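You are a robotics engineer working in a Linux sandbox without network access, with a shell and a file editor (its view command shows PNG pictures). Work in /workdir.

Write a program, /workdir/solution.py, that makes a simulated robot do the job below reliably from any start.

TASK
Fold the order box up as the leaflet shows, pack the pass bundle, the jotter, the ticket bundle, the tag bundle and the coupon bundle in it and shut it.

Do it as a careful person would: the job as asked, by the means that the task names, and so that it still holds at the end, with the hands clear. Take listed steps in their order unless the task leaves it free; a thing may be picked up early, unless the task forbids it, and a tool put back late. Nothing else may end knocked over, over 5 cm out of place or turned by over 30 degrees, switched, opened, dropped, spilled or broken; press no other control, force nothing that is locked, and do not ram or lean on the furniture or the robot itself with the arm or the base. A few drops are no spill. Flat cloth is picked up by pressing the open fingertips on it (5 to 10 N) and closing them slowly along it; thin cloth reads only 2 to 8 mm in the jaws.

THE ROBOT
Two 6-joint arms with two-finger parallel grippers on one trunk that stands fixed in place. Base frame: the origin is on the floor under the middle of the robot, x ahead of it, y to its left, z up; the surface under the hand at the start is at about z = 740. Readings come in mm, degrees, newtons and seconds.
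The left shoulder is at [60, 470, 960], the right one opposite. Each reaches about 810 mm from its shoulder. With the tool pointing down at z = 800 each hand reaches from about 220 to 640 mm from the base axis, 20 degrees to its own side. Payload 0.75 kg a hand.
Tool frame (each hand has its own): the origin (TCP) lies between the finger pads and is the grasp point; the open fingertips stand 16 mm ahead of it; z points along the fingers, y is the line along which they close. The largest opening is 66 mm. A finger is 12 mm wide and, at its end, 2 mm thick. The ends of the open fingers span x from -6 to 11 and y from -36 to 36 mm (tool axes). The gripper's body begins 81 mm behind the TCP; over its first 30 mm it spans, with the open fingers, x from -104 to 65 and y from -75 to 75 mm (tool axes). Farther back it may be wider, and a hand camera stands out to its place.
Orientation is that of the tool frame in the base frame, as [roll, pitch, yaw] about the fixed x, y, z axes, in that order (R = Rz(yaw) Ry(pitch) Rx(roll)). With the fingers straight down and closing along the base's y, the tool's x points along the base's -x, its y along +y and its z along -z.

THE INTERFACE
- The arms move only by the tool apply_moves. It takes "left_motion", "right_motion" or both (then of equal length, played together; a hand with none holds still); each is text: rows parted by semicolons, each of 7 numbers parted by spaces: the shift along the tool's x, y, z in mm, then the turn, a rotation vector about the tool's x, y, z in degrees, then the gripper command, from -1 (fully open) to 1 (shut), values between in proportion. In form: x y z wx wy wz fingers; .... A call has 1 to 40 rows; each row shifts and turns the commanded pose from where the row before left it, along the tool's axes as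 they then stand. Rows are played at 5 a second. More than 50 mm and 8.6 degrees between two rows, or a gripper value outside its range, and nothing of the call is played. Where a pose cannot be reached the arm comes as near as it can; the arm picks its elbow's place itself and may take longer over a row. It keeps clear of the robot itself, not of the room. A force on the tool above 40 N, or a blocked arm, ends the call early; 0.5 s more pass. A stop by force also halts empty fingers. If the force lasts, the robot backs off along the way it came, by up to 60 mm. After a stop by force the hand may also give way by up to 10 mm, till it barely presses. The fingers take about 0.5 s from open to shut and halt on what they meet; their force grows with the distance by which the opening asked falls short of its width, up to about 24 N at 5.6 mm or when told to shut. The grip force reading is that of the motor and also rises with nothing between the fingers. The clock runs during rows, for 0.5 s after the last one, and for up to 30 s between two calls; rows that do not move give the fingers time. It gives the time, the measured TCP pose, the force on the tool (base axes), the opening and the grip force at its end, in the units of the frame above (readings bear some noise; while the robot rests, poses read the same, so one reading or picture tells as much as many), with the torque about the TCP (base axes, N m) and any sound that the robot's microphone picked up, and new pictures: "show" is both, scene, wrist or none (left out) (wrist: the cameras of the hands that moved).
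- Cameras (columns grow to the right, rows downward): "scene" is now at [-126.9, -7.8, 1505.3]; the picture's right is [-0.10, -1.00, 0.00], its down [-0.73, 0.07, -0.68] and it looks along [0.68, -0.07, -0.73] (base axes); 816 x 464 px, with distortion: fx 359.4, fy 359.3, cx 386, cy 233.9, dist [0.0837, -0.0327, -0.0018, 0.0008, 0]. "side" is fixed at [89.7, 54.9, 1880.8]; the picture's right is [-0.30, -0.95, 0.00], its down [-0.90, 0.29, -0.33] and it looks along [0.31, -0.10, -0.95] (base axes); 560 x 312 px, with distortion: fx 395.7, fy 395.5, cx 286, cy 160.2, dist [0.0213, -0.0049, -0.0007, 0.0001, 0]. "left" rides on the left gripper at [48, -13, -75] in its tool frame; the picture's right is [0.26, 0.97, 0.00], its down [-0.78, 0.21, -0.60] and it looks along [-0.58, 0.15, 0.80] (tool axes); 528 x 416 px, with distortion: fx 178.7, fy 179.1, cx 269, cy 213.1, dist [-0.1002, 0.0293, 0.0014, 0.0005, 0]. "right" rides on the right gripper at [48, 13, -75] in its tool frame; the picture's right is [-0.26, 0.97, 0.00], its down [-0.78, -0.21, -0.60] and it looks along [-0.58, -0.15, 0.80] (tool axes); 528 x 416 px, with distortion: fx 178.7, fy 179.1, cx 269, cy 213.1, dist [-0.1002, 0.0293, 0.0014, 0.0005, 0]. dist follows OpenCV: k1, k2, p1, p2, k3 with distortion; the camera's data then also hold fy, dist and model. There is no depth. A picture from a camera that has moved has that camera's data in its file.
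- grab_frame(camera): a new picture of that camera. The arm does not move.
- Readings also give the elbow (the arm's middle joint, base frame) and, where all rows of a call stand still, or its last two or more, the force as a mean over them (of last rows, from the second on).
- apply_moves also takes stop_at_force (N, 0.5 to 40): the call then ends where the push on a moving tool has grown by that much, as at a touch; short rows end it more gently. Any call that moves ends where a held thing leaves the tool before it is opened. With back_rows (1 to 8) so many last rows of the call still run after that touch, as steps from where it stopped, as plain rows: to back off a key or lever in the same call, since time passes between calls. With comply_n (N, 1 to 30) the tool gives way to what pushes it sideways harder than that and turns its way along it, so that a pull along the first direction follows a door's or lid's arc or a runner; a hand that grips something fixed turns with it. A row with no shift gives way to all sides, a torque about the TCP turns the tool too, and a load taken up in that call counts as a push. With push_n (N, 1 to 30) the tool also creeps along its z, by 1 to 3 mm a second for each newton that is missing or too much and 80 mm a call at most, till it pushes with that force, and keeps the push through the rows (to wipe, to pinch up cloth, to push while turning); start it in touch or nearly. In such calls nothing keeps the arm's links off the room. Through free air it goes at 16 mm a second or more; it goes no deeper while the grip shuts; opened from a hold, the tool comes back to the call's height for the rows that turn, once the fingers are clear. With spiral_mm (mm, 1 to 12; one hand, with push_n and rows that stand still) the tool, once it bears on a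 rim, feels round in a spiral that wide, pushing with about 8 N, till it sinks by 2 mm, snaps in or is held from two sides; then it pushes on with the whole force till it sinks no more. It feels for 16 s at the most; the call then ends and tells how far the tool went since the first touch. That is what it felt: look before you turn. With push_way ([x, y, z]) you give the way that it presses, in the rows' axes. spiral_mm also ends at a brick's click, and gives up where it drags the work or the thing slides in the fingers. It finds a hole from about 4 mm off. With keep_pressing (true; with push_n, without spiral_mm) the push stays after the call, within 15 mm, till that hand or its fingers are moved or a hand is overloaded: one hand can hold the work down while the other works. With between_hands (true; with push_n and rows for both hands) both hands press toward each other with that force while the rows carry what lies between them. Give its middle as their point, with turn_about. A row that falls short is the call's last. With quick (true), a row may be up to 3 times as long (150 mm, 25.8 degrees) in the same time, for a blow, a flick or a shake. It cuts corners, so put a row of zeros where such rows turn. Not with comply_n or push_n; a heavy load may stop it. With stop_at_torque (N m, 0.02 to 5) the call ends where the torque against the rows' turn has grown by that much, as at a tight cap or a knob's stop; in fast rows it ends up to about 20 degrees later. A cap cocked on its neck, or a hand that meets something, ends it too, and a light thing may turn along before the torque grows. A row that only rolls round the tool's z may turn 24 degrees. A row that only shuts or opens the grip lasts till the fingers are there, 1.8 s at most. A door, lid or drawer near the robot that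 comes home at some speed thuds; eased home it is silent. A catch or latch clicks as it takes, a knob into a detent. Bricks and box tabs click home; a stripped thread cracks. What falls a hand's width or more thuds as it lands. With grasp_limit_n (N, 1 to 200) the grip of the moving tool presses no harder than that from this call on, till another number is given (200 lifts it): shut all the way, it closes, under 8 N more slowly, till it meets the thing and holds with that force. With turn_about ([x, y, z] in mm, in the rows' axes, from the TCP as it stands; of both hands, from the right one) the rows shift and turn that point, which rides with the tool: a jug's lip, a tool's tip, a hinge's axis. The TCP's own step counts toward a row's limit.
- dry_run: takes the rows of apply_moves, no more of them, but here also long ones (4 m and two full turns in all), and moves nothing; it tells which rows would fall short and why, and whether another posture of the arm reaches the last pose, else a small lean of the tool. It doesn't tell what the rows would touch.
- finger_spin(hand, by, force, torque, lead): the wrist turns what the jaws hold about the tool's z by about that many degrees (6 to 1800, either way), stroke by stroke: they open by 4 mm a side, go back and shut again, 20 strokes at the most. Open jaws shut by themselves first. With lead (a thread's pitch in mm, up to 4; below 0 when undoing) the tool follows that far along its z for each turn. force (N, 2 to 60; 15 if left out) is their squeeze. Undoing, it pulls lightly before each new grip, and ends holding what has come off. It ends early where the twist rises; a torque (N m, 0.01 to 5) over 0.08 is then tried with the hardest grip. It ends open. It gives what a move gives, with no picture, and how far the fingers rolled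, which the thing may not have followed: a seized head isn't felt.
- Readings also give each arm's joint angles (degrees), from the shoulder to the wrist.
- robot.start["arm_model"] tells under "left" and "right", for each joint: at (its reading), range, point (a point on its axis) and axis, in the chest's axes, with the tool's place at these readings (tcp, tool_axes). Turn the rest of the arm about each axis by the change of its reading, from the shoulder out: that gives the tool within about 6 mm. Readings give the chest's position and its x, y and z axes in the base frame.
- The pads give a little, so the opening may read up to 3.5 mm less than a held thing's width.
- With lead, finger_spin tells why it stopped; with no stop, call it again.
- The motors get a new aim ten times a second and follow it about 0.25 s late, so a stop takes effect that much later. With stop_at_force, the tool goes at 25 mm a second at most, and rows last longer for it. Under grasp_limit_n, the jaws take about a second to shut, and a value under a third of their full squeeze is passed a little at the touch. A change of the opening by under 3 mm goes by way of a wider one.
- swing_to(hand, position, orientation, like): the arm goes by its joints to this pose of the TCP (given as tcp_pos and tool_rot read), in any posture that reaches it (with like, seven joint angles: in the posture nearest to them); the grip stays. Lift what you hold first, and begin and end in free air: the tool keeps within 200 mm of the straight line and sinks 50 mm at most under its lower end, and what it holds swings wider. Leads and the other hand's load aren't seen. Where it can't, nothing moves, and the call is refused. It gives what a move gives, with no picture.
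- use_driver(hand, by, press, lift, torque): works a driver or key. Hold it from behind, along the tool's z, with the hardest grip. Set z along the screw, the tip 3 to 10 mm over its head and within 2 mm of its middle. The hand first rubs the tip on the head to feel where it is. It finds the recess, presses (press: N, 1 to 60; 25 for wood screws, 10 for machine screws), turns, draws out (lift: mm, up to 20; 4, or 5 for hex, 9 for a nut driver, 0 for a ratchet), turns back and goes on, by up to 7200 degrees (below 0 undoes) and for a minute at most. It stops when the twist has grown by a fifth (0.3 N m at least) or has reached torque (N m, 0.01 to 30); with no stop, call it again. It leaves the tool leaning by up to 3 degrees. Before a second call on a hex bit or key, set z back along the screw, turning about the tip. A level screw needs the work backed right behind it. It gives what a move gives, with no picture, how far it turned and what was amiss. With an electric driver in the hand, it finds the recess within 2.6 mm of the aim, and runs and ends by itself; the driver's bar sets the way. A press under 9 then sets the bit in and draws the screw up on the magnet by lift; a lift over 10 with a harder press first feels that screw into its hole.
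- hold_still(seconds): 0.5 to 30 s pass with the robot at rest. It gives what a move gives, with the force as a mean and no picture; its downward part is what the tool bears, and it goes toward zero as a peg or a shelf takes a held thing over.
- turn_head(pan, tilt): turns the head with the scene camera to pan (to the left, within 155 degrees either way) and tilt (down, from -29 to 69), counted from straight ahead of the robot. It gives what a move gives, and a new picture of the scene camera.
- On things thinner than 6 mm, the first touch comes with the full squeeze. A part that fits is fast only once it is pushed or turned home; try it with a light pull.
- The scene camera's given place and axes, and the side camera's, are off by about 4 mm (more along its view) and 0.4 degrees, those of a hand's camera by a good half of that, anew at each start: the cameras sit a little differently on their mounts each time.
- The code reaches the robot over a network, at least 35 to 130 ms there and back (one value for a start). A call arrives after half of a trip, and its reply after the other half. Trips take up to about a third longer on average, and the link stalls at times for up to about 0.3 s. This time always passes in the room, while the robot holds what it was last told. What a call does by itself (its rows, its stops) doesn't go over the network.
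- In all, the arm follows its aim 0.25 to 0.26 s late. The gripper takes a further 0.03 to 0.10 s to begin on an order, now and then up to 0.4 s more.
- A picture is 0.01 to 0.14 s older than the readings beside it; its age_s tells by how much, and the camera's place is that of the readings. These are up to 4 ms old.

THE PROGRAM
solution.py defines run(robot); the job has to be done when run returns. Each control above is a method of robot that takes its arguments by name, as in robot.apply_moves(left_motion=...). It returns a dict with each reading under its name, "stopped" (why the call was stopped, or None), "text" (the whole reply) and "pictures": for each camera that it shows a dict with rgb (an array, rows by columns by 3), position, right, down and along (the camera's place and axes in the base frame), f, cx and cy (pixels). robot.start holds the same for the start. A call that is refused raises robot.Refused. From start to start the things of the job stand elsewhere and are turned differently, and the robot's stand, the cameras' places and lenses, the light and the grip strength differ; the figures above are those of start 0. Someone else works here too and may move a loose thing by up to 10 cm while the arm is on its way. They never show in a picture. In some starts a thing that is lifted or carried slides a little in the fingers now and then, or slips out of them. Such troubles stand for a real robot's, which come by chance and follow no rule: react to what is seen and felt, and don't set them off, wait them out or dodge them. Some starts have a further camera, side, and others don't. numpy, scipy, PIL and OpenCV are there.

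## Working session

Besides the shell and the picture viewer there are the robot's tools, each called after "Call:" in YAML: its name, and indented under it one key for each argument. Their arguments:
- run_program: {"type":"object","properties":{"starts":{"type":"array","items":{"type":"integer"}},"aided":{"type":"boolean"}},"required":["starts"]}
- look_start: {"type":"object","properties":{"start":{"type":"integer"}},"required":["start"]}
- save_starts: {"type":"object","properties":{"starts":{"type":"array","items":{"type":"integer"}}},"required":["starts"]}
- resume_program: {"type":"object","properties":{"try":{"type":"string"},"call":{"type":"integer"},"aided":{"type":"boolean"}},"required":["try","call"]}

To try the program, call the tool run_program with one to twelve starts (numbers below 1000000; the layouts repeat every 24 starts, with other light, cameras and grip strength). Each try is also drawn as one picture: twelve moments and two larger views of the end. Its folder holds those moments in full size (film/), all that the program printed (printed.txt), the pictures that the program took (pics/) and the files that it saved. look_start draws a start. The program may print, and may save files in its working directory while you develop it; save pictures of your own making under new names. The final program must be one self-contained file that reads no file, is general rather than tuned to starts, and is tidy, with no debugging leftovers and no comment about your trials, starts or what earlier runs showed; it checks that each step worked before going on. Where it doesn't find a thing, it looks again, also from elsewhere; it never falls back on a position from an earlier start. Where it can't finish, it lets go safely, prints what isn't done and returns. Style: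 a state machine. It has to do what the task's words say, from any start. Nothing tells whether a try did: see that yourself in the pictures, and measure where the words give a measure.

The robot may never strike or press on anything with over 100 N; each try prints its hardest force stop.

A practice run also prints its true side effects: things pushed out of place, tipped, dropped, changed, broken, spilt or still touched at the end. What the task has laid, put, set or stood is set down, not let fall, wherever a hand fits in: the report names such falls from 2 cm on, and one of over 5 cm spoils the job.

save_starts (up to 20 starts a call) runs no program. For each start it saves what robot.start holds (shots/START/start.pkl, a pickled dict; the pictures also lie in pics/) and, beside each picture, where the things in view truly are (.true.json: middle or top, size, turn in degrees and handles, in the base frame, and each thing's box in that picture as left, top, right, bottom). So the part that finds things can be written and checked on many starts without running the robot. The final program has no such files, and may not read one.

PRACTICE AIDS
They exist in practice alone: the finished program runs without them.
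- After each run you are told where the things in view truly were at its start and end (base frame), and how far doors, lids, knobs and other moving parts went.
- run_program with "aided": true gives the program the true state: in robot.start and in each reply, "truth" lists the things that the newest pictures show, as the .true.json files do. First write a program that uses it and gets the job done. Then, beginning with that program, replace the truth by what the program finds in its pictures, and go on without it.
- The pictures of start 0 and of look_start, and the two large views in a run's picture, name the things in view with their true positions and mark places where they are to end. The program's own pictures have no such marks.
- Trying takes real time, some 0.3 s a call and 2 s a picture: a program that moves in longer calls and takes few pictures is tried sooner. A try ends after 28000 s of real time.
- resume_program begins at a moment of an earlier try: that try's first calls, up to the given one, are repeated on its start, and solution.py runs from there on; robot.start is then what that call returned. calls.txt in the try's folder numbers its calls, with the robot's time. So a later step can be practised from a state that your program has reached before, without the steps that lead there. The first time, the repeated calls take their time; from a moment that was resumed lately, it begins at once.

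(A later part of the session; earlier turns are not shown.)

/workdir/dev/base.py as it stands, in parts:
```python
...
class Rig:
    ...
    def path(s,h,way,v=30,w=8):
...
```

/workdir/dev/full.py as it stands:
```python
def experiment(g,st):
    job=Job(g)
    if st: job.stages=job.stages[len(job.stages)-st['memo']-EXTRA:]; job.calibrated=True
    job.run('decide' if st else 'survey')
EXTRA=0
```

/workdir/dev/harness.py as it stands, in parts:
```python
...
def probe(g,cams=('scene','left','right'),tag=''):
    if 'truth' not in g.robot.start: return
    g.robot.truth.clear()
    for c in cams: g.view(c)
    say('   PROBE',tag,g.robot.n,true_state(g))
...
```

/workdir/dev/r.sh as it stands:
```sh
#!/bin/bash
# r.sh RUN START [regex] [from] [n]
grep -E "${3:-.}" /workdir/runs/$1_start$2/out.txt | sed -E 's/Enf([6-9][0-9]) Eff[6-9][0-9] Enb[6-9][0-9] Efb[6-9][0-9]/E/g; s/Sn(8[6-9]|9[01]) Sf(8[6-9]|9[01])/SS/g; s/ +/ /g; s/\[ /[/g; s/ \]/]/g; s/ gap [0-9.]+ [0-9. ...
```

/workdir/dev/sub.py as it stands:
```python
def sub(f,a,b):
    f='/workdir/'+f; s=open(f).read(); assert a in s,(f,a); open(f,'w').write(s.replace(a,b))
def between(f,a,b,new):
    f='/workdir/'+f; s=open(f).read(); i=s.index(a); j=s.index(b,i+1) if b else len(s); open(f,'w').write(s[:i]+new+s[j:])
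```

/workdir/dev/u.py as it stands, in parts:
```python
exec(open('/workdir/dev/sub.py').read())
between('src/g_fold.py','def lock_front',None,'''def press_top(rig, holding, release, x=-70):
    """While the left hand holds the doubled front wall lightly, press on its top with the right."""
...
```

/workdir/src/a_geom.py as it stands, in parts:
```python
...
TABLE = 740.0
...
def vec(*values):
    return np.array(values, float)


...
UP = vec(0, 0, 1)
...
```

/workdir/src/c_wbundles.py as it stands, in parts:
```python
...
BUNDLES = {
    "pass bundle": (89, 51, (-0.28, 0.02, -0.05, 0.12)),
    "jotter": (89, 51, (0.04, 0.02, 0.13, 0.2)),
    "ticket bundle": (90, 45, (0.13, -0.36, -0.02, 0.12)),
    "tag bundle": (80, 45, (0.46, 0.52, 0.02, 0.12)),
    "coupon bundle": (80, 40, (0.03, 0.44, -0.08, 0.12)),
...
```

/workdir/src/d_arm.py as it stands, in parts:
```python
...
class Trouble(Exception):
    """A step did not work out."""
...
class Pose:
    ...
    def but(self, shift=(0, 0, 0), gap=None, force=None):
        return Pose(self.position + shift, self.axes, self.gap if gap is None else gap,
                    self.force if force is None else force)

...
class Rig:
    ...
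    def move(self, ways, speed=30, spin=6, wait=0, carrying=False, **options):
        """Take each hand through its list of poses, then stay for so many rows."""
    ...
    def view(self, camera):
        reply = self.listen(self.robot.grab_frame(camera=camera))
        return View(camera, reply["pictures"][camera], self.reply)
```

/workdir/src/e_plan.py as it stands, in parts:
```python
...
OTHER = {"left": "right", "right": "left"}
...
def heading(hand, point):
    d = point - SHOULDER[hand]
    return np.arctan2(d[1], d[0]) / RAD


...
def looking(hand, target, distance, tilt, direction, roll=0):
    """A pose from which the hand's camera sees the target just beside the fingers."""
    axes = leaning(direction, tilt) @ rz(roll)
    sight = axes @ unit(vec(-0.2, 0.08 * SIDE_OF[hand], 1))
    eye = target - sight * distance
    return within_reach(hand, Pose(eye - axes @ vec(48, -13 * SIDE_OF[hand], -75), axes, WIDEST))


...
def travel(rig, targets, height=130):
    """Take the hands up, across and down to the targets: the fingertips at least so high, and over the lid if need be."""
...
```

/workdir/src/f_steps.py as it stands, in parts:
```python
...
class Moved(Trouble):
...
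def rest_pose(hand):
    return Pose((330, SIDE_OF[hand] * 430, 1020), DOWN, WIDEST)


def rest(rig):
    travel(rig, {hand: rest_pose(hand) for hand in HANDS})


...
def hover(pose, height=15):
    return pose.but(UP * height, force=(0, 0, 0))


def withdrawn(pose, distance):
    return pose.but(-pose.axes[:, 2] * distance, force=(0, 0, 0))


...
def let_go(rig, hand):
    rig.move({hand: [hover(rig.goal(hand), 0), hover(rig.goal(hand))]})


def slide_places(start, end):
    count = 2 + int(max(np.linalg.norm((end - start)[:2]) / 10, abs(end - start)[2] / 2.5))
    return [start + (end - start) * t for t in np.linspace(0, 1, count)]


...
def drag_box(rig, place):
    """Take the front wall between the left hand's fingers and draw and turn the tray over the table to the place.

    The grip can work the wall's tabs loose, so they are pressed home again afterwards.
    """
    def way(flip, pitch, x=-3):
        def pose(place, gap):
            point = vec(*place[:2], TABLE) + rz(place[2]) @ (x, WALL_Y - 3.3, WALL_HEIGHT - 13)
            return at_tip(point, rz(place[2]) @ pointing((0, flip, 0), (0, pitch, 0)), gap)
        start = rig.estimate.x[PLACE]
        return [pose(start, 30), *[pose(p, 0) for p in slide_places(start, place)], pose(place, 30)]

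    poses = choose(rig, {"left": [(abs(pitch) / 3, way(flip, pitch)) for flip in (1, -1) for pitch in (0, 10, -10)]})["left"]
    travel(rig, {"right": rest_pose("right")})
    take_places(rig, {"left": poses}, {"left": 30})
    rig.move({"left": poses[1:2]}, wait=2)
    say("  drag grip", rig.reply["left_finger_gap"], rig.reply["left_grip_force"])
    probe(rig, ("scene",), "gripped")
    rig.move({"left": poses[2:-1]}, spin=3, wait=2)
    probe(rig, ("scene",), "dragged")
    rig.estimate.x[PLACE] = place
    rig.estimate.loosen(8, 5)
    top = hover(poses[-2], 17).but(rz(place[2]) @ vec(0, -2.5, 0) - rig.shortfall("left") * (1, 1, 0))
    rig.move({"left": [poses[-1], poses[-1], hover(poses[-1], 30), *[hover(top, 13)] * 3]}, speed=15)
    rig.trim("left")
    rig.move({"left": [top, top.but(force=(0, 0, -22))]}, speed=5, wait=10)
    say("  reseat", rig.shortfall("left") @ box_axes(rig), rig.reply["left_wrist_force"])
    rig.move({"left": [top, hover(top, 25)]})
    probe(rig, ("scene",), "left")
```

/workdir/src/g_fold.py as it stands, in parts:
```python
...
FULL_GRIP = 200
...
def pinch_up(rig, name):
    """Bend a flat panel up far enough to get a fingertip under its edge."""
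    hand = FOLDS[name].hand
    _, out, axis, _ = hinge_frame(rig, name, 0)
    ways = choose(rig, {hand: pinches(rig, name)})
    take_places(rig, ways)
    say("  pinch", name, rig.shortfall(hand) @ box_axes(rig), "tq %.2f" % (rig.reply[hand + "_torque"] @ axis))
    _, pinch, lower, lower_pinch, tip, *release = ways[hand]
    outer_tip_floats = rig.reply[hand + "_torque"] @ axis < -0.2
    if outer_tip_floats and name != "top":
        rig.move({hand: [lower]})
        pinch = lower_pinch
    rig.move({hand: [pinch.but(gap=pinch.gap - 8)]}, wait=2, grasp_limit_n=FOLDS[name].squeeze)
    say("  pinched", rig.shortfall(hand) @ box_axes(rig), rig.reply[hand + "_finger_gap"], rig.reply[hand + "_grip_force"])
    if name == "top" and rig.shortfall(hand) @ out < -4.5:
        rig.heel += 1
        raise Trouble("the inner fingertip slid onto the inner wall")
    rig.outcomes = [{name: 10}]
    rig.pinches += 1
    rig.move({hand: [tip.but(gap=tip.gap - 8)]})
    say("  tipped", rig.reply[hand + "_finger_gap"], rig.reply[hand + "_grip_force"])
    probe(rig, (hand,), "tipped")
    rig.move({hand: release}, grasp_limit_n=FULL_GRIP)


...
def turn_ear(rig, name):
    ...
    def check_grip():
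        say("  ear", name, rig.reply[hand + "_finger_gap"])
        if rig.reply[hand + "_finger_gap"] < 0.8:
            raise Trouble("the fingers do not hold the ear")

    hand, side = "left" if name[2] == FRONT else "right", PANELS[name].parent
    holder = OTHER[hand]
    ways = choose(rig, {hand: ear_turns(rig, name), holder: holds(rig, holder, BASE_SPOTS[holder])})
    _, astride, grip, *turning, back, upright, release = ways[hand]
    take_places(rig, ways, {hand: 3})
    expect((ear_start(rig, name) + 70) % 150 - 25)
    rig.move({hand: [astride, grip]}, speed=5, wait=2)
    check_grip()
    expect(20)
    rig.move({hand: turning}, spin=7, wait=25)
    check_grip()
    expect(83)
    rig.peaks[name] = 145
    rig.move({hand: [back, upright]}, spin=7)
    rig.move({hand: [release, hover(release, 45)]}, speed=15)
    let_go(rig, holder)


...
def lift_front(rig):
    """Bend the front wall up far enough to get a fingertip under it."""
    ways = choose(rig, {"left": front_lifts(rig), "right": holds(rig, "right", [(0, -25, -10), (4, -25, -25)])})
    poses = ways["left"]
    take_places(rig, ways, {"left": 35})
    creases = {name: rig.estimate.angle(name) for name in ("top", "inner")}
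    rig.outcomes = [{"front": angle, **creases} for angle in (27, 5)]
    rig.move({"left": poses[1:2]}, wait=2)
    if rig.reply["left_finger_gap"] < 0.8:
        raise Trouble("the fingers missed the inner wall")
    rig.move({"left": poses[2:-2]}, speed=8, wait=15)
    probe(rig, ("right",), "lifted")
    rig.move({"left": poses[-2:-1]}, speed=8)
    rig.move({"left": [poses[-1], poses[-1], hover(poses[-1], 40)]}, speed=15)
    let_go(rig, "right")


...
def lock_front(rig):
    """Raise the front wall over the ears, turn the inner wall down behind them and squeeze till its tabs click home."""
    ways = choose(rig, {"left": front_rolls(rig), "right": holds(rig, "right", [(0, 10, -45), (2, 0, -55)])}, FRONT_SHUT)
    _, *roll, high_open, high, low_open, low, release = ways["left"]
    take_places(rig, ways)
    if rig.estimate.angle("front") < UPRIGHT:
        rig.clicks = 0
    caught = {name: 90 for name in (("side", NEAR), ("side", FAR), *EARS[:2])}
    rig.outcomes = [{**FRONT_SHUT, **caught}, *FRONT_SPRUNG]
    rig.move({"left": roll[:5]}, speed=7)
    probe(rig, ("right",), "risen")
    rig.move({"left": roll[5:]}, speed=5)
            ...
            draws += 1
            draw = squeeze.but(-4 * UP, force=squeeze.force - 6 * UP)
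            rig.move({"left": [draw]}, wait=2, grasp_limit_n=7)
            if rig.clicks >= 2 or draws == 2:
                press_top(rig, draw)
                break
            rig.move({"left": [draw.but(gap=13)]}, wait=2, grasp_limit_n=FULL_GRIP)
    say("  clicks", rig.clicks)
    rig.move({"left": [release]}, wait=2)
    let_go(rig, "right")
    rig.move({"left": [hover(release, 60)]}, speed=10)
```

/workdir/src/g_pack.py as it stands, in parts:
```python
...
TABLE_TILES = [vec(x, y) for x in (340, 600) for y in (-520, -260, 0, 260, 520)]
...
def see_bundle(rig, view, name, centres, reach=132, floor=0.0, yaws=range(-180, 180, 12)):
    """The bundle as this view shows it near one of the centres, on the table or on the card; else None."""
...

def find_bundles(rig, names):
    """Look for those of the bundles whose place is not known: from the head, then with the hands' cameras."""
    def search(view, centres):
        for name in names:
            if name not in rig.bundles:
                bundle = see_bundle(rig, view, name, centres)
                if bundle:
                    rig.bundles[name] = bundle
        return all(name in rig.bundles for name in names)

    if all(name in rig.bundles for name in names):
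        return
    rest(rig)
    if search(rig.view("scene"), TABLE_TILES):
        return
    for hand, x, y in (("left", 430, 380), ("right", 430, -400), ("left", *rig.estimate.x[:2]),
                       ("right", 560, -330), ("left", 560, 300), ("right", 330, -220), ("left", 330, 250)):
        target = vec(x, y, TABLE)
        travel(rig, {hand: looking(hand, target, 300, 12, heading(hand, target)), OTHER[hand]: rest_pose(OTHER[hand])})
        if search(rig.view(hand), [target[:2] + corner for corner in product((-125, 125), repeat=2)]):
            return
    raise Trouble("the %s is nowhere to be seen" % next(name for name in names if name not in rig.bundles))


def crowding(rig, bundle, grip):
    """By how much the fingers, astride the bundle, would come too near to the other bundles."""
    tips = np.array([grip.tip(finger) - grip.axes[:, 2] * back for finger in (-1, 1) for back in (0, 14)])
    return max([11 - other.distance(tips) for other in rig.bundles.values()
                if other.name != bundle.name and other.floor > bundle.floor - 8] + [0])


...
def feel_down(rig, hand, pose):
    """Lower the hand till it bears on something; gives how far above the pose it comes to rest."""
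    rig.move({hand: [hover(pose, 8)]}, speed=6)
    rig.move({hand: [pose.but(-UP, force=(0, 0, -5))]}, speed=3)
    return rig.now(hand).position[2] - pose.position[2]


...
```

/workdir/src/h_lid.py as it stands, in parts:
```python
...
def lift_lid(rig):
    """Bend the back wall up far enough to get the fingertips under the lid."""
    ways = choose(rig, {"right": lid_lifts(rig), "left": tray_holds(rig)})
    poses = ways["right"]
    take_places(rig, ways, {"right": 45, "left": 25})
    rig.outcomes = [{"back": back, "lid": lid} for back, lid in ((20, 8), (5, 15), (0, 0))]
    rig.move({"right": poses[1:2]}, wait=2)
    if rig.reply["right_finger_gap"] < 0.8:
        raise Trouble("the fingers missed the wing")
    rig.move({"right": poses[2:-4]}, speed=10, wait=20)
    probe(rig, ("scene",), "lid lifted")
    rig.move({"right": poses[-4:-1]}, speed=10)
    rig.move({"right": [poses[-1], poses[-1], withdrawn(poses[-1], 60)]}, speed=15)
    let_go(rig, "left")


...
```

```bash
cd /workdir && dev/r.sh 076 55 'MARK|PROBE|reseat|TROUBLE|heard|drag|draw|squeez|pressed' 8 50 | sed -E 's/\([0-9. -]+\) F90 T90 I90[^|]*//' | cut -c1-170
```

```text
 PROBE peak 199 || (409 35 3) Sn90 Sf147 Eff-29 Enb-22 Efb-29
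== MARK raise the far side wall call 205 t 333.0 (409 36 2.8) SS Enf-22 Eff-14 Enb-22 Efb-13 || (409 35 3) Sn90 Sf147 Enf-22 Eff-13 Enb-22 Efb-29
== MARK turn in ear 1 call 228 t 380.3 (396 7 0.9) SS Enf81 Eff-14 Enb-22 Efb-13 || (396 6 1) Sn89 Sf147 Enf83 Eff-13 Enb-22 Efb-13
== MARK turn in ear 2 call 241 t 412.6 (395 7 1.1) SS Enf81 Eff87 Enb-22 Efb-13 || (396 6 2) SS Enf83 Eff83 Enb-22 Efb-13
== MARK turn in ear 3 call 254 t 448.8 (393 6 2.3) SS Enf81 Eff87 Enb81 Efb-13 || (393 5 3) Sn92 Sf86 Enf84 Eff83 Enb79 Efb-13
== MARK turn in ear 4 call 267 t 480.8 (395 5 2.8) SS E || (396 4 3) SS Enf84 Eff83 Enb79 Efb-13
 PROBE tipped 273 || (397 5 3) T19 I27 SS Enf84 Eff83 Enb79
 PROBE peak 286 || (397 4 3) F4 T14 I122 E
== MARK crease the front wall's top call 292 t 523.4 (398 5 2.5) T7 I70 SS E || (398 4 3) T7 I70 E
 PROBE lifted 298 || (397 4 3) F50 T6 I45 SS Enf85 Eff84 Enb79
 PROBE risen 310 || (398 4 3) F90 T7 I71 Sn87 E
 PROBE rolled 312 || (398 4 3) F90 T17 I123 Sf85 E
 squeezed 12.0 21.7 [0.2 3. -5.9] 0
 squeezed 8.2 26.8 [1.9 1.6 -0.9] 0
 squeezed 8.4 18.4 [3.4 2.3 4.9] 0
 PROBE seat 327 || (400 2 3) F90 T72 I108 SS E
328 t593 l tip [32.1 88.5 5.9] err [2.1 0.5 -0.1] 0.2 F [0.1 -0.6 -2.4] gap 23.8 0.0 ['heard: click, click']
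 pressed [-0.1, -2.2, 18.8] [0.7 3.9 3.1]
 PROBE held 330 || (399 1 2) F90 T86 I95 SS E
== MARK lock the front wall call 338 t 613.5 || (399 1 2) F90 T85 I94 SS E
 PROBE tipped 355 || (413 27 0) T85 I94 Sn89 Wn48 Enf90 Enb79
 PROBE peak 368 || (415 28 0) SS Wn160 Enb79 Efb84
== MARK crease the near wing call 374 t 671.3 || (415 27 1) F90 T85 I94 SS Wn94 E
 PROBE tipped 380 || (414 26 0) T85 I94 Sn89 Wf42 Enf90 Efb84
 PROBE peak 393 || (412 25 0) SS Wn94 Wf167 Enb79 Efb84
== MARK crease the far wing call 399 t 718.1 || (412 25 0) F90 T85 I94 SS Wn94 Wf167 E
 PROBE tipped 405 || (413 22 -1) F90 T85 I94 P49 Sn89 Wn94 Wf99 Enf90
 PROBE peak 418 || (415 24 0) P102 SS Wn94 Wf99 Enb79 Efb84
== MARK crease the lid's flap call 424 t 764.5 || (415 24 0) F90 T85 I94 P57 SS Wn94 Wf99 E
 PROBE lid lifted 431 || (416 23 0) F90 T79 I100 B58 L6 SS Wn91 Enf90 Eff90
 PROBE lid pushed 444 || (416 22 0) F90 T79 I100 B90 L19 P57 Wn91 Wf99 Enf90 Eff90
 PROBE back upright 446 || (416 22 0) F90 T79 I100 B90 L28 E
== MARK raise the back wall call 452 t 835.7 || (416 22 0) F90 T79 I100 B90 L10 P56 Sn89 Wn91 E
 drag grip 8.4 32.6
 PROBE gripped 458 || (416 22 0) F90 T78 I102 SS E
 PROBE dragged 460 || (356 -1 85) F90 T78 I103 SS E
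 reseat [-0.1 0.3 3.8] [-0.4, -1.7, 24.4]
 PROBE left 464 || (352 -2 85 tilt8) F90 T64 I111 SS E
 TROUBLE 474 inspect the box is not to be seen as it should be
 TROUBLE 488 inspect the box is not to be seen as it should be
 TROUBLE 502 inspect the box is not to be seen as it should be
 TROUBLE 516 inspect the box is not to be seen as it should be
 TROUBLE 530 inspect the box is not to be seen as it should be
 TROUBLE 544 inspect the box is not to be seen as it should be
 TROUBLE 558 inspect the box is not to be seen as it should be
 TROUBLE 572 inspect the box is not to be seen as it should be
 TROUBLE 586 inspect the box is not to be seen as it should be
```

```bash
cd /workdir && python3 dev/l.py 76:55 455 468 | cut -c1-200; cat dev/m.py; python3 dev/m.py runs/076_start55 458s 460s 464s
```

```text
455 ['scene'] ([416.0, 22.0, 741.0], 0.0, 0) {'wall top': 78.9, 'inner wall': 100.1, 'near back ear': 84.6, 'far back ear': 85.0}
456 t845 l tip [-2.2 87.6 36. ] err [ 0.8 -0.6 -2. ] z [ 0.  0. -1.] F [ 1.  -1.4  2.5] gap 30.4 /30 0.1  
457 t847 l tip [-2.4 87.7 35.5] err [ 0.6 -0.5 -2.4] z [ 0.  0. -1.] F [ 1.  -0.1  5.9] gap 8.4 /0 32.6  
458 ['scene'] ([416.0, 22.0, 741.0], 0.0, 0) {'wall top': 78.4, 'inner wall': 101.9, 'near back ear': 84.5, 'far back ear': 84.9}
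459 t855 l tip [-146.8  -20.8   36.4] err [ 2.3 -1.3 -1.6] z [-0.  0. -1.] F [-3.8  5.9  2. ] gap 8.4 /0 32.9  
460 ['scene'] ([356.0, -1.0, 741.0], 85.0, 0) {'wall top': 77.7, 'inner wall': 102.7, 'near back ear': 84.3, 'far back ear': 84.6}
461 t857 l tip [-3.6 83.9 62.9] err [ 0.5  0.4 -5.1] z [ 0.  0. -1.] F [5.1 3.6 0. ] gap 8.4 /0 32.8  
462 t861 l tip [-4.  83.1 51.2] err [ 0.1 -0.3 -3.8] z [ 0.  0. -1.] F [-1.7  0.3 24.4] gap 8.4 /0 33.4  
463 t862 l tip [-4.3 82.  76.3] err [-0.2 -1.4 -3.7] z [ 0.  0. -1.] F [-1.2 -0.4 -2.7] gap 8.4 /0 32.4  
464 ['scene'] ([352.0, -2.0, 754.0], 85.0, 8) {'wall top': 63.5, 'inner wall': 110.9, 'far back ear': 84.3, 'near back ear': 84.0}
465 t868 l tip [148.3  54.8 167.3] err [ 0.4 -0.9 -2.2] z [-0.4 -0.2 -0.9] F [-4.1 -4.8 -0.4] gap 65.7 /66 0.2  
465 t868 r tip [-155.3   27.6  168.1] err [-0.  -1.7 -1.4] z [ 0.4 -0.1 -0.9] F [-3.9  3.5  0.8] gap 65.9 /66 0.1  
466 ['scene'] ([339.0, 1.0, 741.0], 85.0, 0) {'near side': 88.3, 'far side': 87.3, 'far front ear': 85.2, 'near front ear': 86.1, 'inner wall': 72.2, 'near back ear': 83.9, 'near lid wing': 90.7, 'wal
467 ['left'] ([339.0, 1.0, 741.0], 85.0, 0) {'near side': 88.3, 'far side': 87.3, 'far front ear': 85.2, 'near front ear': 86.1, 'inner wall': 72.2, 'near back ear': 83.9, 'near lid wing': 90.7, 'wall
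468 ['right'] ([339.0, 1.0, 741.0], 85.0, 0) {'near side': 88.3, 'far side': 87.3, 'far front ear': 85.2, 'near front ear': 86.1, 'inner wall': 72.2, 'near back ear': 83.9, 'near lid wing': 90.7, 'wal
#!/usr/bin/env python3
"""m.py RUN name1 name2 ... : montage; scene pics are cropped"""
import sys,glob,os
from PIL import Image, ImageDraw
run=sys.argv[1]
d=sorted(glob.glob(f'/workdir/runs/{int(run):03d}_*'))[0] if run.isdigit() else run
crop=(230,130,610,400); ims=[]; cols=3; S=(528,416)
for n in sorted(sys.argv[2:],key=lambda a:"=" not in a):
    if n.startswith('crop='): crop=tuple(map(int,n[5:].split(','))); continue
    if n.startswith('cols='): cols=int(n[5:]); continue
    if n.startswith('size='): S=tuple(map(int,n[5:].split(','))); continue
    k=n.rstrip('slrd'); 
    for ch in n[len(k):]:
        cam={'s':'scene','l':'left','r':'right','d':'side'}[ch]
        f=(glob.glob(f'{d}/**/c{int(k):03d}_{cam}.png',recursive=True)+['none'])[0]
        if not os.path.exists(f): print('no',f); continue
        im=Image.open(f).convert('RGB')
        if cam=='scene': im=im.crop(crop)
        elif cam in('left','right'): im=im.rotate(180)
        im=im.resize(S,Image.LANCZOS).point(lambda v:int(255*(v/255)**0.8))
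        ImageDraw.Draw(im).text((3,3),f'{k} {cam}',fill=(255,0,0)); ims.append(im)
W=Image.new('RGB',(S[0]*min(cols,len(ims)),S[1]*((len(ims)+cols-1)//cols)))
for i,im in enumerate(ims): W.paste(im,(i%cols*S[0],i//cols*S[1]))
W.save('/workdir/pics/m.png')
```

View /workdir/pics/m.png

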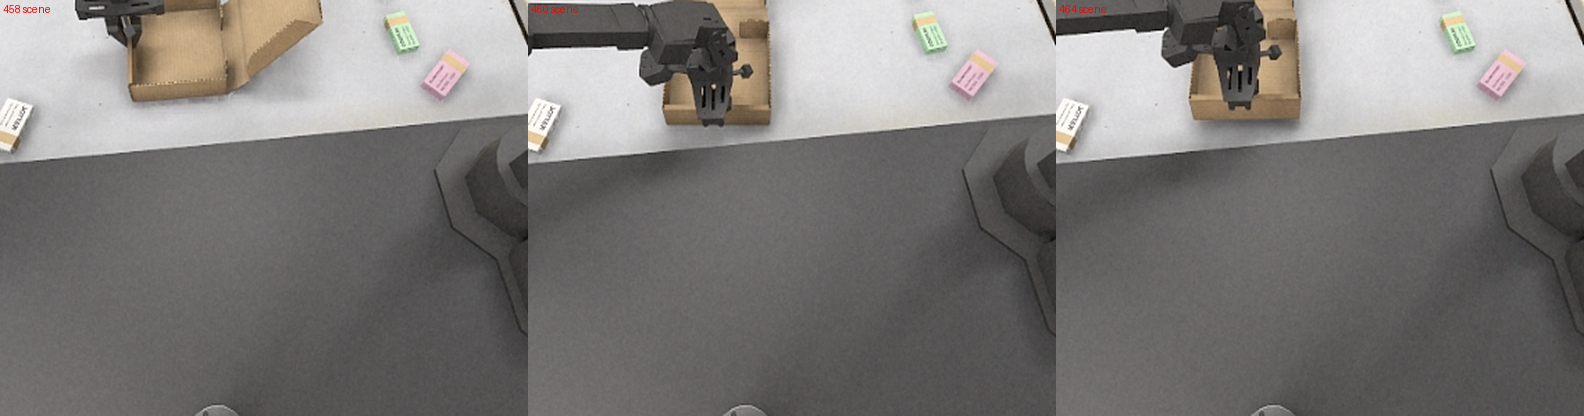

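```bash
cd /workdir && python3 - <<'E'
import sys; sys.path.insert(0,'dev')
from sub import *
f='src/f_steps.py'
sub(f,'''def slide_places(''','''def release(rig, hand, opened, away):
    """Open the fingers, give them time to come free, and only then take the hand away."""
    rig.move({hand: [opened]}, wait=2)
    rig.move({hand: [away]}, speed=15)


def slide_places(''')
sub(f,'''    rig.move({"left": [poses[-1], poses[-1], hover(poses[-1], 30), *[hover(top, 13)] * 3]}, speed=15)
''','''    release(rig, "left", poses[-1], hover(poses[-1], 35))
    probe(rig, ("scene",), "released")
    rig.move({"left": [hover(top, 18)]}, wait=2)
''')
f='src/g_fold.py'
sub(f,'''    _, pinch, lower, lower_pinch, tip, *release = ways[hand]''','''    _, pinch, lower, lower_pinch, tip, *leaving = ways[hand]''')
sub(f,'''    rig.move({hand: release}, grasp_limit_n=FULL_GRIP)''','''    rig.move({hand: leaving}, grasp_limit_n=FULL_GRIP)''')
sub(f,'''back, upright, release = ways[hand]''','''back, upright, opened = ways[hand]''')
sub(f,'''    rig.move({hand: [release, hover(release, 45)]}, speed=15)''','''    release(rig, hand, opened, hover(opened, 45))''')
sub(f,'''    rig.move({"left": [poses[-1], poses[-1], hover(poses[-1], 40)]}, speed=15)''','''    release(rig, "left", poses[-1], hover(poses[-1], 40))''')
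sub(f,'''low_open, low, release = ways["left"]''','''low_open, low, free = ways["left"]''')
sub(f,'''    rig.move({"left": [release]}, wait=2)
    let_go(rig, "right")
    rig.move({"left": [hover(release, 60)]}, speed=10)''','''    let_go(rig, "right")
    release(rig, "left", free, hover(free, 60))''')
sub('src/h_lid.py','''    rig.move({"right": [poses[-1], poses[-1], withdrawn(poses[-1], 60)]}, speed=15)''','''    release(rig, "right", poses[-1], withdrawn(poses[-1], 60))''')
E
grep -n "release" src/*.py; python3 dev/b.py full.py 076:55 452
```

```text
src/f_steps.py:125:def release(rig, hand, opened, away):
src/f_steps.py:190:    release(rig, "left", poses[-1], hover(poses[-1], 35))
src/f_steps.py:191:    probe(rig, ("scene",), "released")
src/g_fold.py:198:    release(rig, hand, opened, hover(opened, 45))
src/g_fold.py:235:    release(rig, "left", poses[-1], hover(poses[-1], 40))
src/g_fold.py:316:    release(rig, "left", free, hover(free, 60))
src/h_lid.py:55:    release(rig, "right", poses[-1], withdrawn(poses[-1], 60))
resume 076_start55 452
```

Call:
resume_program:
  try: "076_start55"
  call: 452
  aided: true

```text
start 55: the program ran to its end; ended at 1107 s after 160 calls; force stops 2, the hardest at 46 N; side effects: none; picture: runs/077_start55/film.png
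truly, at the start (base frame, mm): order box middle [388.0, 69.0, 741.0], turned -161.0 degrees; pass bundle middle [326.0, 441.0, 748.0], turned -39.0 degrees; order box inside top [389.0, 67.0, 743.0], turned -161.0 degrees; jotter middle [283.0, 308.0, 748.0], turned 119.0 degrees; ticket bundle middle [255.0, -315.0, 748.0], turned -77.0 degrees; tag bundle middle [542.0, -436.0, 748.0], turned -45.0 degrees; coupon bundle middle [386.0, -413.0, 748.0], turned -86.0 degrees; order box right lid wing middle [357.0, -188.0, 741.0], turned to 0.0 degrees (shut 90.0, open 0.0); order box lid middle [462.0, -148.0, 741.0], turned to 0.0 degrees (shut 90.0, open 0.0); order box right back ear middle [310.0, -81.0, 741.0], turned to 0.0 degrees (shut 90.0, open 0.0); order box back wall middle [426.0, -42.0, 741.0], turned to -0.0 degrees (shut 90.0, open 0.0); order box lid flap middle [497.0, -250.0, 741.0], turned to 0.0 degrees (shut 90.0, open 0.0); order box left lid wing middle [569.0, -115.0, 741.0], turned to 0.0 degrees (shut 90.0, open 0.0); order box front wall middle [350.0, 180.0, 741.0], turned to -0.0 degrees (shut 90.0, open 0.0); order box right side middle [273.0, 29.0, 741.0], turned to 0.0 degrees (shut 90.0, open 0.0); order box wall top middle [341.0, 207.0, 741.0], turned to -0.0 degrees (shut 90.0, open 0.0)
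truly, at the end (base frame, mm): order box middle [413.0, 11.0, 741.0], turned -173.0 degrees; pass bundle middle [451.0, 32.0, 751.0], turned -83.0 degrees; order box inside top [413.0, 9.0, 743.0], turned -173.0 degrees; jotter middle [449.0, 33.0, 767.0], turned 97.0 degrees; ticket bundle middle [368.0, 24.0, 751.0], turned -83.0 degrees; tag bundle middle [368.0, 31.0, 767.0], turned -80.0 degrees; coupon bundle middle [415.0, -48.0, 751.0], turned -173.0 degrees; order box wall top middle [402.0, 99.0, 793.0], turned to 85.6 degrees (shut 90.0, open 0.0); order box front wall middle [401.0, 102.0, 767.0], turned to 89.5 degrees (shut 90.0, open 0.0); order box right front ear middle [335.0, 90.0, 767.0], turned to 89.6 degrees (shut 90.0, open 0.0); order box inner wall middle [402.0, 95.0, 768.0], turned to 93.6 degrees (shut 90.0, open 0.0); order box right back ear middle [356.0, -85.0, 767.0], turned to 89.4 degrees (shut 90.0, open 0.0); order box lid flap middle [403.0, 91.0, 767.0], turned to 86.0 degrees (shut 90.0, open 0.0); order box left front ear middle [469.0, 107.0, 767.0], turned to 89.6 degrees (shut 90.0, open 0.0); order box back wall middle [424.0, -81.0, 767.0], turned to 87.8 degrees (shut 90.0, open 0.0)
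truly, parts that move: order box right lid wing turns from 90 (shut) to 0 (open) degrees: 0 at the start, 0 to 164.4 on the way, 90.6 at the end; order box lid turns from 90 (shut) to 0 (open) degrees: 0 at the start, -1.2 to 93.8 on the way, 93.8 at the end; order box right back ear turns from 90 (shut) to 0 (open) degrees: 0 at the start, -48.5 to 136.5 on the way, 89.4 at the end; order box back wall turns from 90 (shut) to 0 (open) degrees: -0 at the start, -0.3 to 90.5 on the way, 87.8 at the end; order box lid flap turns from 90 (shut) to 0 (open) degrees: 0 at the start, 0 to 108.5 on the way, 86 at the end; order box left lid wing turns from 90 (shut) to 0 (open) degrees: 0 at the start, 0 to 168.3 on the way, 98.8 at the end; order box front wall turns from 90 (shut) to 0 (open) degrees: -0 at the start, -0.2 to 90.6 on the way, 89.5 at the end; order box right side turns from 90 (shut) to 0 (open) degrees: 0 at the start, 0 to 153.6 on the way, 89.1 at the end
```

```bash
cd /workdir && dev/r.sh 077 55 'PROBE|reseat|TROUBLE' 1 12 | cut -c1-120; echo; dev/r.sh 076 55 . 14 42 | grep -v -E 'choose|confirm' | cut -c1-170
```

```text
 PROBE gripped 458 || (416 22 0) F90 T79 I102 SS E
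 PROBE dragged 460 || (356 1 85) F90 T78 I103 SS E
 PROBE released 463 || (356 1 85) F90 T77 I102 SS E
 reseat [-0.9 2.4 1.6] [3.2, -2.8, 26.0]
 PROBE left 467 || (356 0 85) F89 T88 I91 SS E
 TROUBLE 478 work stopped in row 9 (left hand): the held thing left the tool; the commanded pose is now the measured one
 PROBE gripped 578 || (357 0 85) F90 T88 I93 SS E
 PROBE dragged 580 || (412 12 7) F90 T87 I93 SS E
 PROBE released 583 || (412 12 7) F89 T86 I94 SS E
 reseat [0.7 -0.3 0.1] [4.1, -2.5, 26.2]
 PROBE left 587 || (412 12 7) F89 T86 I94 SS E
 PROBE lid over 598 || (413 12 7) F90 T86 I94 B90 L71 P56 Wn91 Enf90 Eff90

 park ticket bundle [270. -430. 10.8] 17
 transfer ticket bundle right -11
 draw ticket bundle [65. -37.5 0.]
 see ticket bundle right [252. -315. -78.] 0.77 rival 0.18 [0.77, 0.2] off [-0.7 -2.9] -1 z0 tilt 0
 see ticket bundle scene [344. -395. -76.] 0.63 rival 0.10 [0.63, 0.13] off [-3.2 -7.4] -2 z0 tilt 0
 park ticket bundle [310. -490. -49.6] 12
 transfer ticket bundle right -4
 see ticket bundle right [347. -397. -76.] 0.68 rival 0.15 [0.68, 0.14] off [-0.4 -5.1] -2 z0 tilt 0
69 t112 r tip [-180.7 -415.9 17.6] err [3.4 -0.7 18.5] 1.4 F [-1.5 -0.1 6.] gap 60.0 0.1 stopped in row 2 (right hand): the force on the tool passed its limit 
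 TROUBLE 69 clear stopped in row 2 (right hand): the force on the tool passed its limit at 43 N (the readings are from after the stop); the commanded pose is now the meas
 fit [98.] [517] (389 70 18.2) || (388 69 19) 
 see ticket bundle scene [343. -395. -80.] 0.63 rival 0.10 [0.63, 0.17] off [-3.4 -8.4] -6 z0 tilt 0
 park ticket bundle [310. -490. -49.6] 12
 transfer ticket bundle right -6
 see ticket bundle right [349. -396. -74.] 0.73 rival 0.16 [0.73, 0.2] off [-0.8 -2.9] 0 z0 tilt 0
88 t141 r tip [-177.2 -415.8 17.3] err [5. -0.8 18.3] 1.3 F [-2.2 1.2 6.9] gap 60.8 0.0 stopped in row 3 (right hand): the force on the tool passed its limit 
 TROUBLE 88 clear stopped in row 3 (right hand): the force on the tool passed its limit at 46 N (the readings are from after the stop); the commanded pose is now the meas
 fit [98.] [518] (389 70 18.2) || (388 69 19) 
 see ticket bundle scene [344. -395. -78.] 0.62 rival 0.13 [0.62, 0.2] off [-3.2 -7.4] -4 z0 tilt 0
 park ticket bundle [310. -490. -49.6] 12
 transfer ticket bundle right -5
 see ticket bundle right [349. -397. -76.] 0.72 rival 0.19 [0.72, 0.18] off [0.1 -3.2] -2 z0 tilt 0
 touch 2.6 [-6.3, -1.8, 24.6]
 see ticket bundle right [308.6 -490.6 -49.8] 0.71 rival 0.13 [0.71] off [-1.9 -2.9] -2 z29 tilt 0
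 slid 0.6
 down [-0.6 -1.3 0.7]
 see ticket bundle right [309. -491. -47.6] 0.78 rival 0.17 [0.78] off [-0.6 -2.2] 0 z0 tilt 0
 park coupon bundle [390. -430. 6.9] 1
 transfer coupon bundle right 11
 see coupon bundle right [414. -410. -78.] 0.75 rival 0.31 [0.75, 0.09] off [-0.2 -1.] -1 z0 tilt 0
 park coupon bundle [410. -430. 6.5] 1
 transfer coupon bundle right 11
 see coupon bundle right [413. -411. -78.] 0.78 rival 0.32 [0.78, 0.06] off [0.5 -2.2] -1 z0 tilt 0
 touch 3.0 [-7.0, -2.2, 23.5]
 see coupon bundle right [408.9 -430.8 6.8] 0.39 rival 0.10 [0.39] off [-2.2 -0.5] -1 z28 tilt 1
 slid 0.0
 down [-1.2 -0.9 1.3]
 see coupon bundle right [408. -431. 6.5] 0.79 rival 0.33 [0.79] off [-1. 0.1] -1 z0 tilt 0
 fit [97.5] [516] (410 34 3.7) || (409 33 4) 
```

```bash
cd /workdir && python3 - <<'E'
import sys; sys.path.insert(0,'dev')
from sub import *
f='src/g_pack.py'
between(f,'def find_bundles','def crowding','''def find_bundles(rig, names):
    """Unless the places of these bundles are known, look for the loose ones: from the head, then with the hands' cameras."""
    def missing():
        return [name for name in names if name not in rig.bundles]

    def search(view, wanted, centres):
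        for name in wanted:
            bundle = see_bundle(rig, view, name, centres)
            if bundle:
                rig.bundles[name] = bundle

    if missing():
        rest(rig)
        search(rig.view("scene"), [name for name in BUNDLES if name not in rig.packed], TABLE_TILES)
    for hand, x, y in (("left", 430, 380), ("right", 430, -400), ("left", *rig.estimate.x[:2]),
                       ("right", 560, -330), ("left", 560, 300), ("right", 330, -220), ("left", 330, 250)):
        if missing():
            target = vec(x, y, TABLE)
            travel(rig, {hand: looking(hand, target, 300, 12, heading(hand, target)), OTHER[hand]: rest_pose(OTHER[hand])})
            search(rig.view(hand), missing(), [target[:2] + corner for corner in product((-125, 125), repeat=2)])
    if missing():
        raise Trouble("the %s is nowhere to be seen" % missing()[0])


''')
sub(f,'''    rig.move({hand: [hover(pose, 8)]}, speed=6)
    rig.move({hand: [pose.but(-UP, force=(0, 0, -5))]}, speed=3)''','''    rig.move({hand: [hover(pose, 8), pose.but(-UP, force=(0, 0, -5))]}, speed=3)''')
E
python3 dev/b.py full.py
```

```text
(no output)
```

Call:
run_program:
  starts: [58,59,60,61,62,63,64,65,66,67,68,69]

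```text
start 58: the program ran to its end; ended at 1173 s after 605 calls; force stops 0; side effects: none; picture: runs/078_start58/film.png
truly, at the start (base frame, mm): order box middle [430.0, 64.0, 741.0], turned 155.0 degrees; pass bundle middle [371.0, 379.0, 748.0], turned 158.0 degrees; order box inside top [429.0, 62.0, 743.0], turned 155.0 degrees; jotter middle [592.0, 468.0, 748.0], turned -93.0 degrees; ticket bundle middle [301.0, -394.0, 748.0], turned -92.0 degrees; tag bundle middle [417.0, -356.0, 748.0], turned 109.0 degrees; coupon bundle middle [580.0, -182.0, 748.0], turned 176.0 degrees; order box right side middle [319.0, 115.0, 741.0], turned to 0.0 degrees (shut 90.0, open 0.0); order box right front ear middle [368.0, 221.0, 741.0], turned to -0.0 degrees (shut 90.0, open 0.0); order box lid middle [334.0, -145.0, 741.0], turned to 0.0 degrees (shut 90.0, open 0.0); order box back wall middle [381.0, -43.0, 741.0], turned to -0.0 degrees (shut 90.0, open 0.0); order box right lid wing middle [231.0, -101.0, 741.0], turned to 0.0 degrees (shut 90.0, open 0.0); order box right back ear middle [270.0, 8.0, 741.0], turned to 0.0 degrees (shut 90.0, open 0.0); order box left lid wing middle [435.0, -194.0, 741.0], turned to 0.0 degrees (shut 90.0, open 0.0); order box front wall middle [479.0, 170.0, 741.0], turned to -0.0 degrees (shut 90.0, open 0.0); order box lid flap middle [289.0, -242.0, 741.0], turned to 0.0 degrees (shut 90.0, open 0.0)
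truly, at the end (base frame, mm): order box middle [415.0, 9.0, 741.0], turned -175.0 degrees; pass bundle middle [453.0, 25.0, 751.0], turned 95.0 degrees; order box inside top [415.0, 7.0, 743.0], turned -175.0 degrees; jotter middle [453.0, 28.0, 767.0], turned 96.0 degrees; ticket bundle middle [372.0, 23.0, 751.0], turned 95.0 degrees; tag bundle middle [371.0, 26.0, 767.0], turned 95.0 degrees; coupon bundle middle [420.0, -51.0, 751.0], turned -174.0 degrees; order box wall top middle [407.0, 97.0, 792.0], turned to 94.9 degrees (shut 90.0, open 0.0); order box front wall middle [407.0, 100.0, 767.0], turned to 89.5 degrees (shut 90.0, open 0.0); order box right back ear middle [355.0, -86.0, 767.0], turned to 89.4 degrees (shut 90.0, open 0.0); order box right front ear middle [340.0, 91.0, 767.0], turned to 89.6 degrees (shut 90.0, open 0.0); order box lid flap middle [408.0, 89.0, 777.0], turned to 88.5 degrees (shut 90.0, open 0.0); order box inner wall middle [407.0, 93.0, 767.0], turned to 84.3 degrees (shut 90.0, open 0.0); order box back wall middle [424.0, -84.0, 767.0], turned to 87.4 degrees (shut 90.0, open 0.0); order box left front ear middle [474.0, 103.0, 767.0], turned to 89.6 degrees (shut 90.0, open 0.0)
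truly, parts that move: order box right side turns from 90 (shut) to 0 (open) degrees: 0 at the start, 0 to 155.5 on the way, 89.8 at the end; order box right front ear turns from 90 (shut) to 0 (open) degrees: -0 at the start, -59.4 to 145.9 on the way, 89.6 at the end; order box lid turns from 90 (shut) to 0 (open) degrees: 0 at the start, -1.5 to 90.8 on the way, 90.8 at the end; order box back wall turns from 90 (shut) to 0 (open) degrees: -0 at the start, -1.8 to 90.5 on the way, 87.4 at the end; order box right lid wing turns from 90 (shut) to 0 (open) degrees: 0 at the start, 0 to 160.2 on the way, 89.9 at the end; order box right back ear turns from 90 (shut) to 0 (open) degrees: 0 at the start, -59.4 to 140.3 on the way, 89.4 at the end; order box left lid wing turns from 90 (shut) to 0 (open) degrees: 0 at the start, 0 to 163.8 on the way, 92.9 at the end; order box front wall turns from 90 (shut) to 0 (open) degrees: -0 at the start, -0.2 to 90.5 on the way, 89.5 at the end

start 59: the program ran to its end; ended at 1105 s after 577 calls; force stops 0; side effects: none; picture: runs/078_start59/film.png
truly, at the start (base frame, mm): order box middle [415.0, 85.0, 741.0], turned 150.0 degrees; pass bundle middle [355.0, 373.0, 748.0], turned -15.0 degrees; order box inside top [414.0, 84.0, 743.0], turned 150.0 degrees; jotter middle [650.0, 256.0, 748.0], turned -171.0 degrees; ticket bundle middle [308.0, -334.0, 748.0], turned -156.0 degrees; tag bundle middle [460.0, -380.0, 748.0], turned 5.0 degrees; coupon bundle middle [571.0, -178.0, 748.0], turned -86.0 degrees; order box right side middle [309.0, 147.0, 741.0], turned to 0.0 degrees (shut 90.0, open 0.0); order box right front ear middle [369.0, 248.0, 741.0], turned to -0.0 degrees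 (shut 90.0, open 0.0); order box right back ear middle [250.0, 46.0, 741.0], turned to 0.0 degrees (shut 90.0, open 0.0); order box lid middle [299.0, -113.0, 741.0], turned to 0.0 degrees (shut 90.0, open 0.0); order box front wall middle [474.0, 186.0, 741.0], turned to -0.0 degrees (shut 90.0, open 0.0); order box right lid wing middle [201.0, -59.0, 741.0], turned to 0.0 degrees (shut 90.0, open 0.0); order box back wall middle [355.0, -16.0, 741.0], turned to -0.0 degrees (shut 90.0, open 0.0); order box lid flap middle [245.0, -206.0, 741.0], turned to 0.0 degrees (shut 90.0, open 0.0); order box wall top middle [488.0, 211.0, 741.0], turned to -0.0 degrees (shut 90.0, open 0.0)
truly, at the end (base frame, mm): order box middle [408.0, 9.0, 741.0], turned -174.0 degrees; pass bundle middle [445.0, 28.0, 751.0], turned -84.0 degrees; order box inside top [408.0, 7.0, 743.0], turned -174.0 degrees; jotter middle [447.0, 30.0, 767.0], turned -84.0 degrees; ticket bundle middle [363.0, 23.0, 751.0], turned 96.0 degrees; tag bundle middle [363.0, 25.0, 767.0], turned -84.0 degrees; coupon bundle middle [410.0, -48.0, 751.0], turned 6.0 degrees; order box wall top middle [399.0, 97.0, 792.0], turned to 94.4 degrees (shut 90.0, open 0.0); order box front wall middle [399.0, 100.0, 767.0], turned to 89.5 degrees (shut 90.0, open 0.0); order box right front ear middle [332.0, 90.0, 767.0], turned to 89.6 degrees (shut 90.0, open 0.0); order box inner wall middle [399.0, 93.0, 767.0], turned to 84.8 degrees (shut 90.0, open 0.0); order box right back ear middle [349.0, -86.0, 767.0], turned to 89.4 degrees (shut 90.0, open 0.0); order box lid flap middle [400.0, 89.0, 770.0], turned to 86.8 degrees (shut 90.0, open 0.0); order box left front ear middle [466.0, 104.0, 767.0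], turned to 89.6 degrees (shut 90.0, open 0.0); order box back wall middle [418.0, -83.0, 767.0], turned to 87.5 degrees (shut 90.0, open 0.0)
truly, parts that move: order box right side turns from 90 (shut) to 0 (open) degrees: 0 at the start, 0 to 150.3 on the way, 89.7 at the end; order box right front ear turns from 90 (shut) to 0 (open) degrees: -0 at the start, -35.9 to 148 on the way, 89.6 at the end; order box right back ear turns from 90 (shut) to 0 (open) degrees: 0 at the start, -36.3 to 137.7 on the way, 89.4 at the end; order box lid turns from 90 (shut) to 0 (open) degrees: 0 at the start, -0.5 to 92.8 on the way, 92.8 at the end; order box front wall turns from 90 (shut) to 0 (open) degrees: -0 at the start, -0.2 to 90.7 on the way, 89.5 at the end; order box right lid wing turns from 90 (shut) to 0 (open) degrees: 0 at the start, 0 to 160.3 on the way, 89.9 at the end; order box back wall turns from 90 (shut) to 0 (open) degrees: -0 at the start, -0.2 to 90.5 on the way, 87.5 at the end; order box lid flap turns from 90 (shut) to 0 (open) degrees: 0 at the start, 0 to 105.3 on the way, 86.8 at the end

start 60: the program ran to its end; ended at 1005 s after 510 calls; force stops 0; side effects: none; picture: runs/078_start60/film.png
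truly, at the start (base frame, mm): order box middle [379.0, 168.0, 741.0], turned 154.0 degrees; pass bundle middle [282.0, 460.0, 748.0], turned 99.0 degrees; order box inside top [378.0, 166.0, 743.0], turned 154.0 degrees; jotter middle [580.0, 442.0, 748.0], turned 8.0 degrees; ticket bundle middle [511.0, -430.0, 748.0], turned -154.0 degrees; tag bundle middle [340.0, -268.0, 748.0], turned 52.0 degrees; coupon bundle middle [364.0, -401.0, 748.0], turned -44.0 degrees; order box front wall middle [430.0, 273.0, 741.0], turned to -0.0 degrees (shut 90.0, open 0.0); order box right side middle [269.0, 221.0, 741.0], turned to 0.0 degrees (shut 90.0, open 0.0); order box wall top middle [442.0, 299.0, 741.0], turned to -0.0 degrees (shut 90.0, open 0.0); order box right front ear middle [320.0, 327.0, 741.0], turned to -0.0 degrees (shut 90.0, open 0.0); order box back wall middle [328.0, 62.0, 741.0], turned to -0.0 degrees (shut 90.0, open 0.0); order box inner wall middle [455.0, 325.0, 741.0], turned to -0.0 degrees (shut 90.0, open 0.0); order box left side middle [489.0, 115.0, 741.0], turned to 0.0 degrees (shut 90.0, open 0.0); order box right back ear middle [218.0, 116.0, 741.0], turned to 0.0 degrees (shut 90.0, open 0.0); order box left front ear middle [540.0, 220.0, 741.0], turned to -0.0 degrees (shut 90.0, open 0.0)
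truly, at the end (base frame, mm): order box middle [414.0, 9.0, 741.0], turned -174.0 degrees; pass bundle middle [451.0, 32.0, 751.0], turned -84.0 degrees; order box inside top [414.0, 7.0, 743.0], turned -174.0 degrees; jotter middle [452.0, 34.0, 767.0], turned -84.0 degrees; ticket bundle middle [369.0, 24.0, 751.0], turned 96.0 degrees; tag bundle middle [368.0, 24.0, 767.0], turned -85.0 degrees; coupon bundle middle [415.0, -52.0, 751.0], turned -174.0 degrees; order box wall top middle [404.0, 97.0, 792.0], turned to 93.5 degrees (shut 90.0, open 0.0); order box front wall middle [404.0, 100.0, 767.0], turned to 89.5 degrees (shut 90.0, open 0.0); order box inner wall middle [405.0, 93.0, 767.0], turned to 85.7 degrees (shut 90.0, open 0.0); order box right back ear middle [355.0, -86.0, 767.0], turned to 89.5 degrees (shut 90.0, open 0.0); order box lid flap middle [405.0, 89.0, 765.0], turned to 85.4 degrees (shut 90.0, open 0.0); order box left front ear middle [471.0, 104.0, 767.0], turned to 89.6 degrees (shut 90.0, open 0.0); order box back wall middle [423.0, -83.0, 767.0], turned to 87.7 degrees (shut 90.0, open 0.0)
truly, parts that move: order box front wall turns from 90 (shut) to 0 (open) degrees: -0 at the start, -0.2 to 90.9 on the way, 89.5 at the end; order box right side turns from 90 (shut) to 0 (open) degrees: 0 at the start, 0 to 154.5 on the way, 89.6 at the end; order box wall top turns from 90 (shut) to 0 (open) degrees: -0 at the start, -0 to 124.4 on the way, 93.5 at the end; order box right front ear turns from 90 (shut) to 0 (open) degrees: -0 at the start, -57.9 to 147.2 on the way, 89.6 at the end; order box back wall turns from 90 (shut) to 0 (open) degrees: -0 at the start, -0.3 to 90.5 on the way, 87.7 at the end; order box inner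 wall turns from 90 (shut) to 0 (open) degrees: -0 at the start, -1.3 to 109.1 on the way, 85.7 at the end; order box left side turns from 90 (shut) to 0 (open) degrees: 0 at the start, 0 to 147.7 on the way, 89.6 at the end; order box right back ear turns from 90 (shut) to 0 (open) degrees: 0 at the start, -57.8 to 139.1 on the way, 89.5 at the end

start 61: the program ran to its end; ended at 1074 s after 534 calls; force stops 1, the hardest at 40 N; side effects: none; picture: runs/078_start61/film.png
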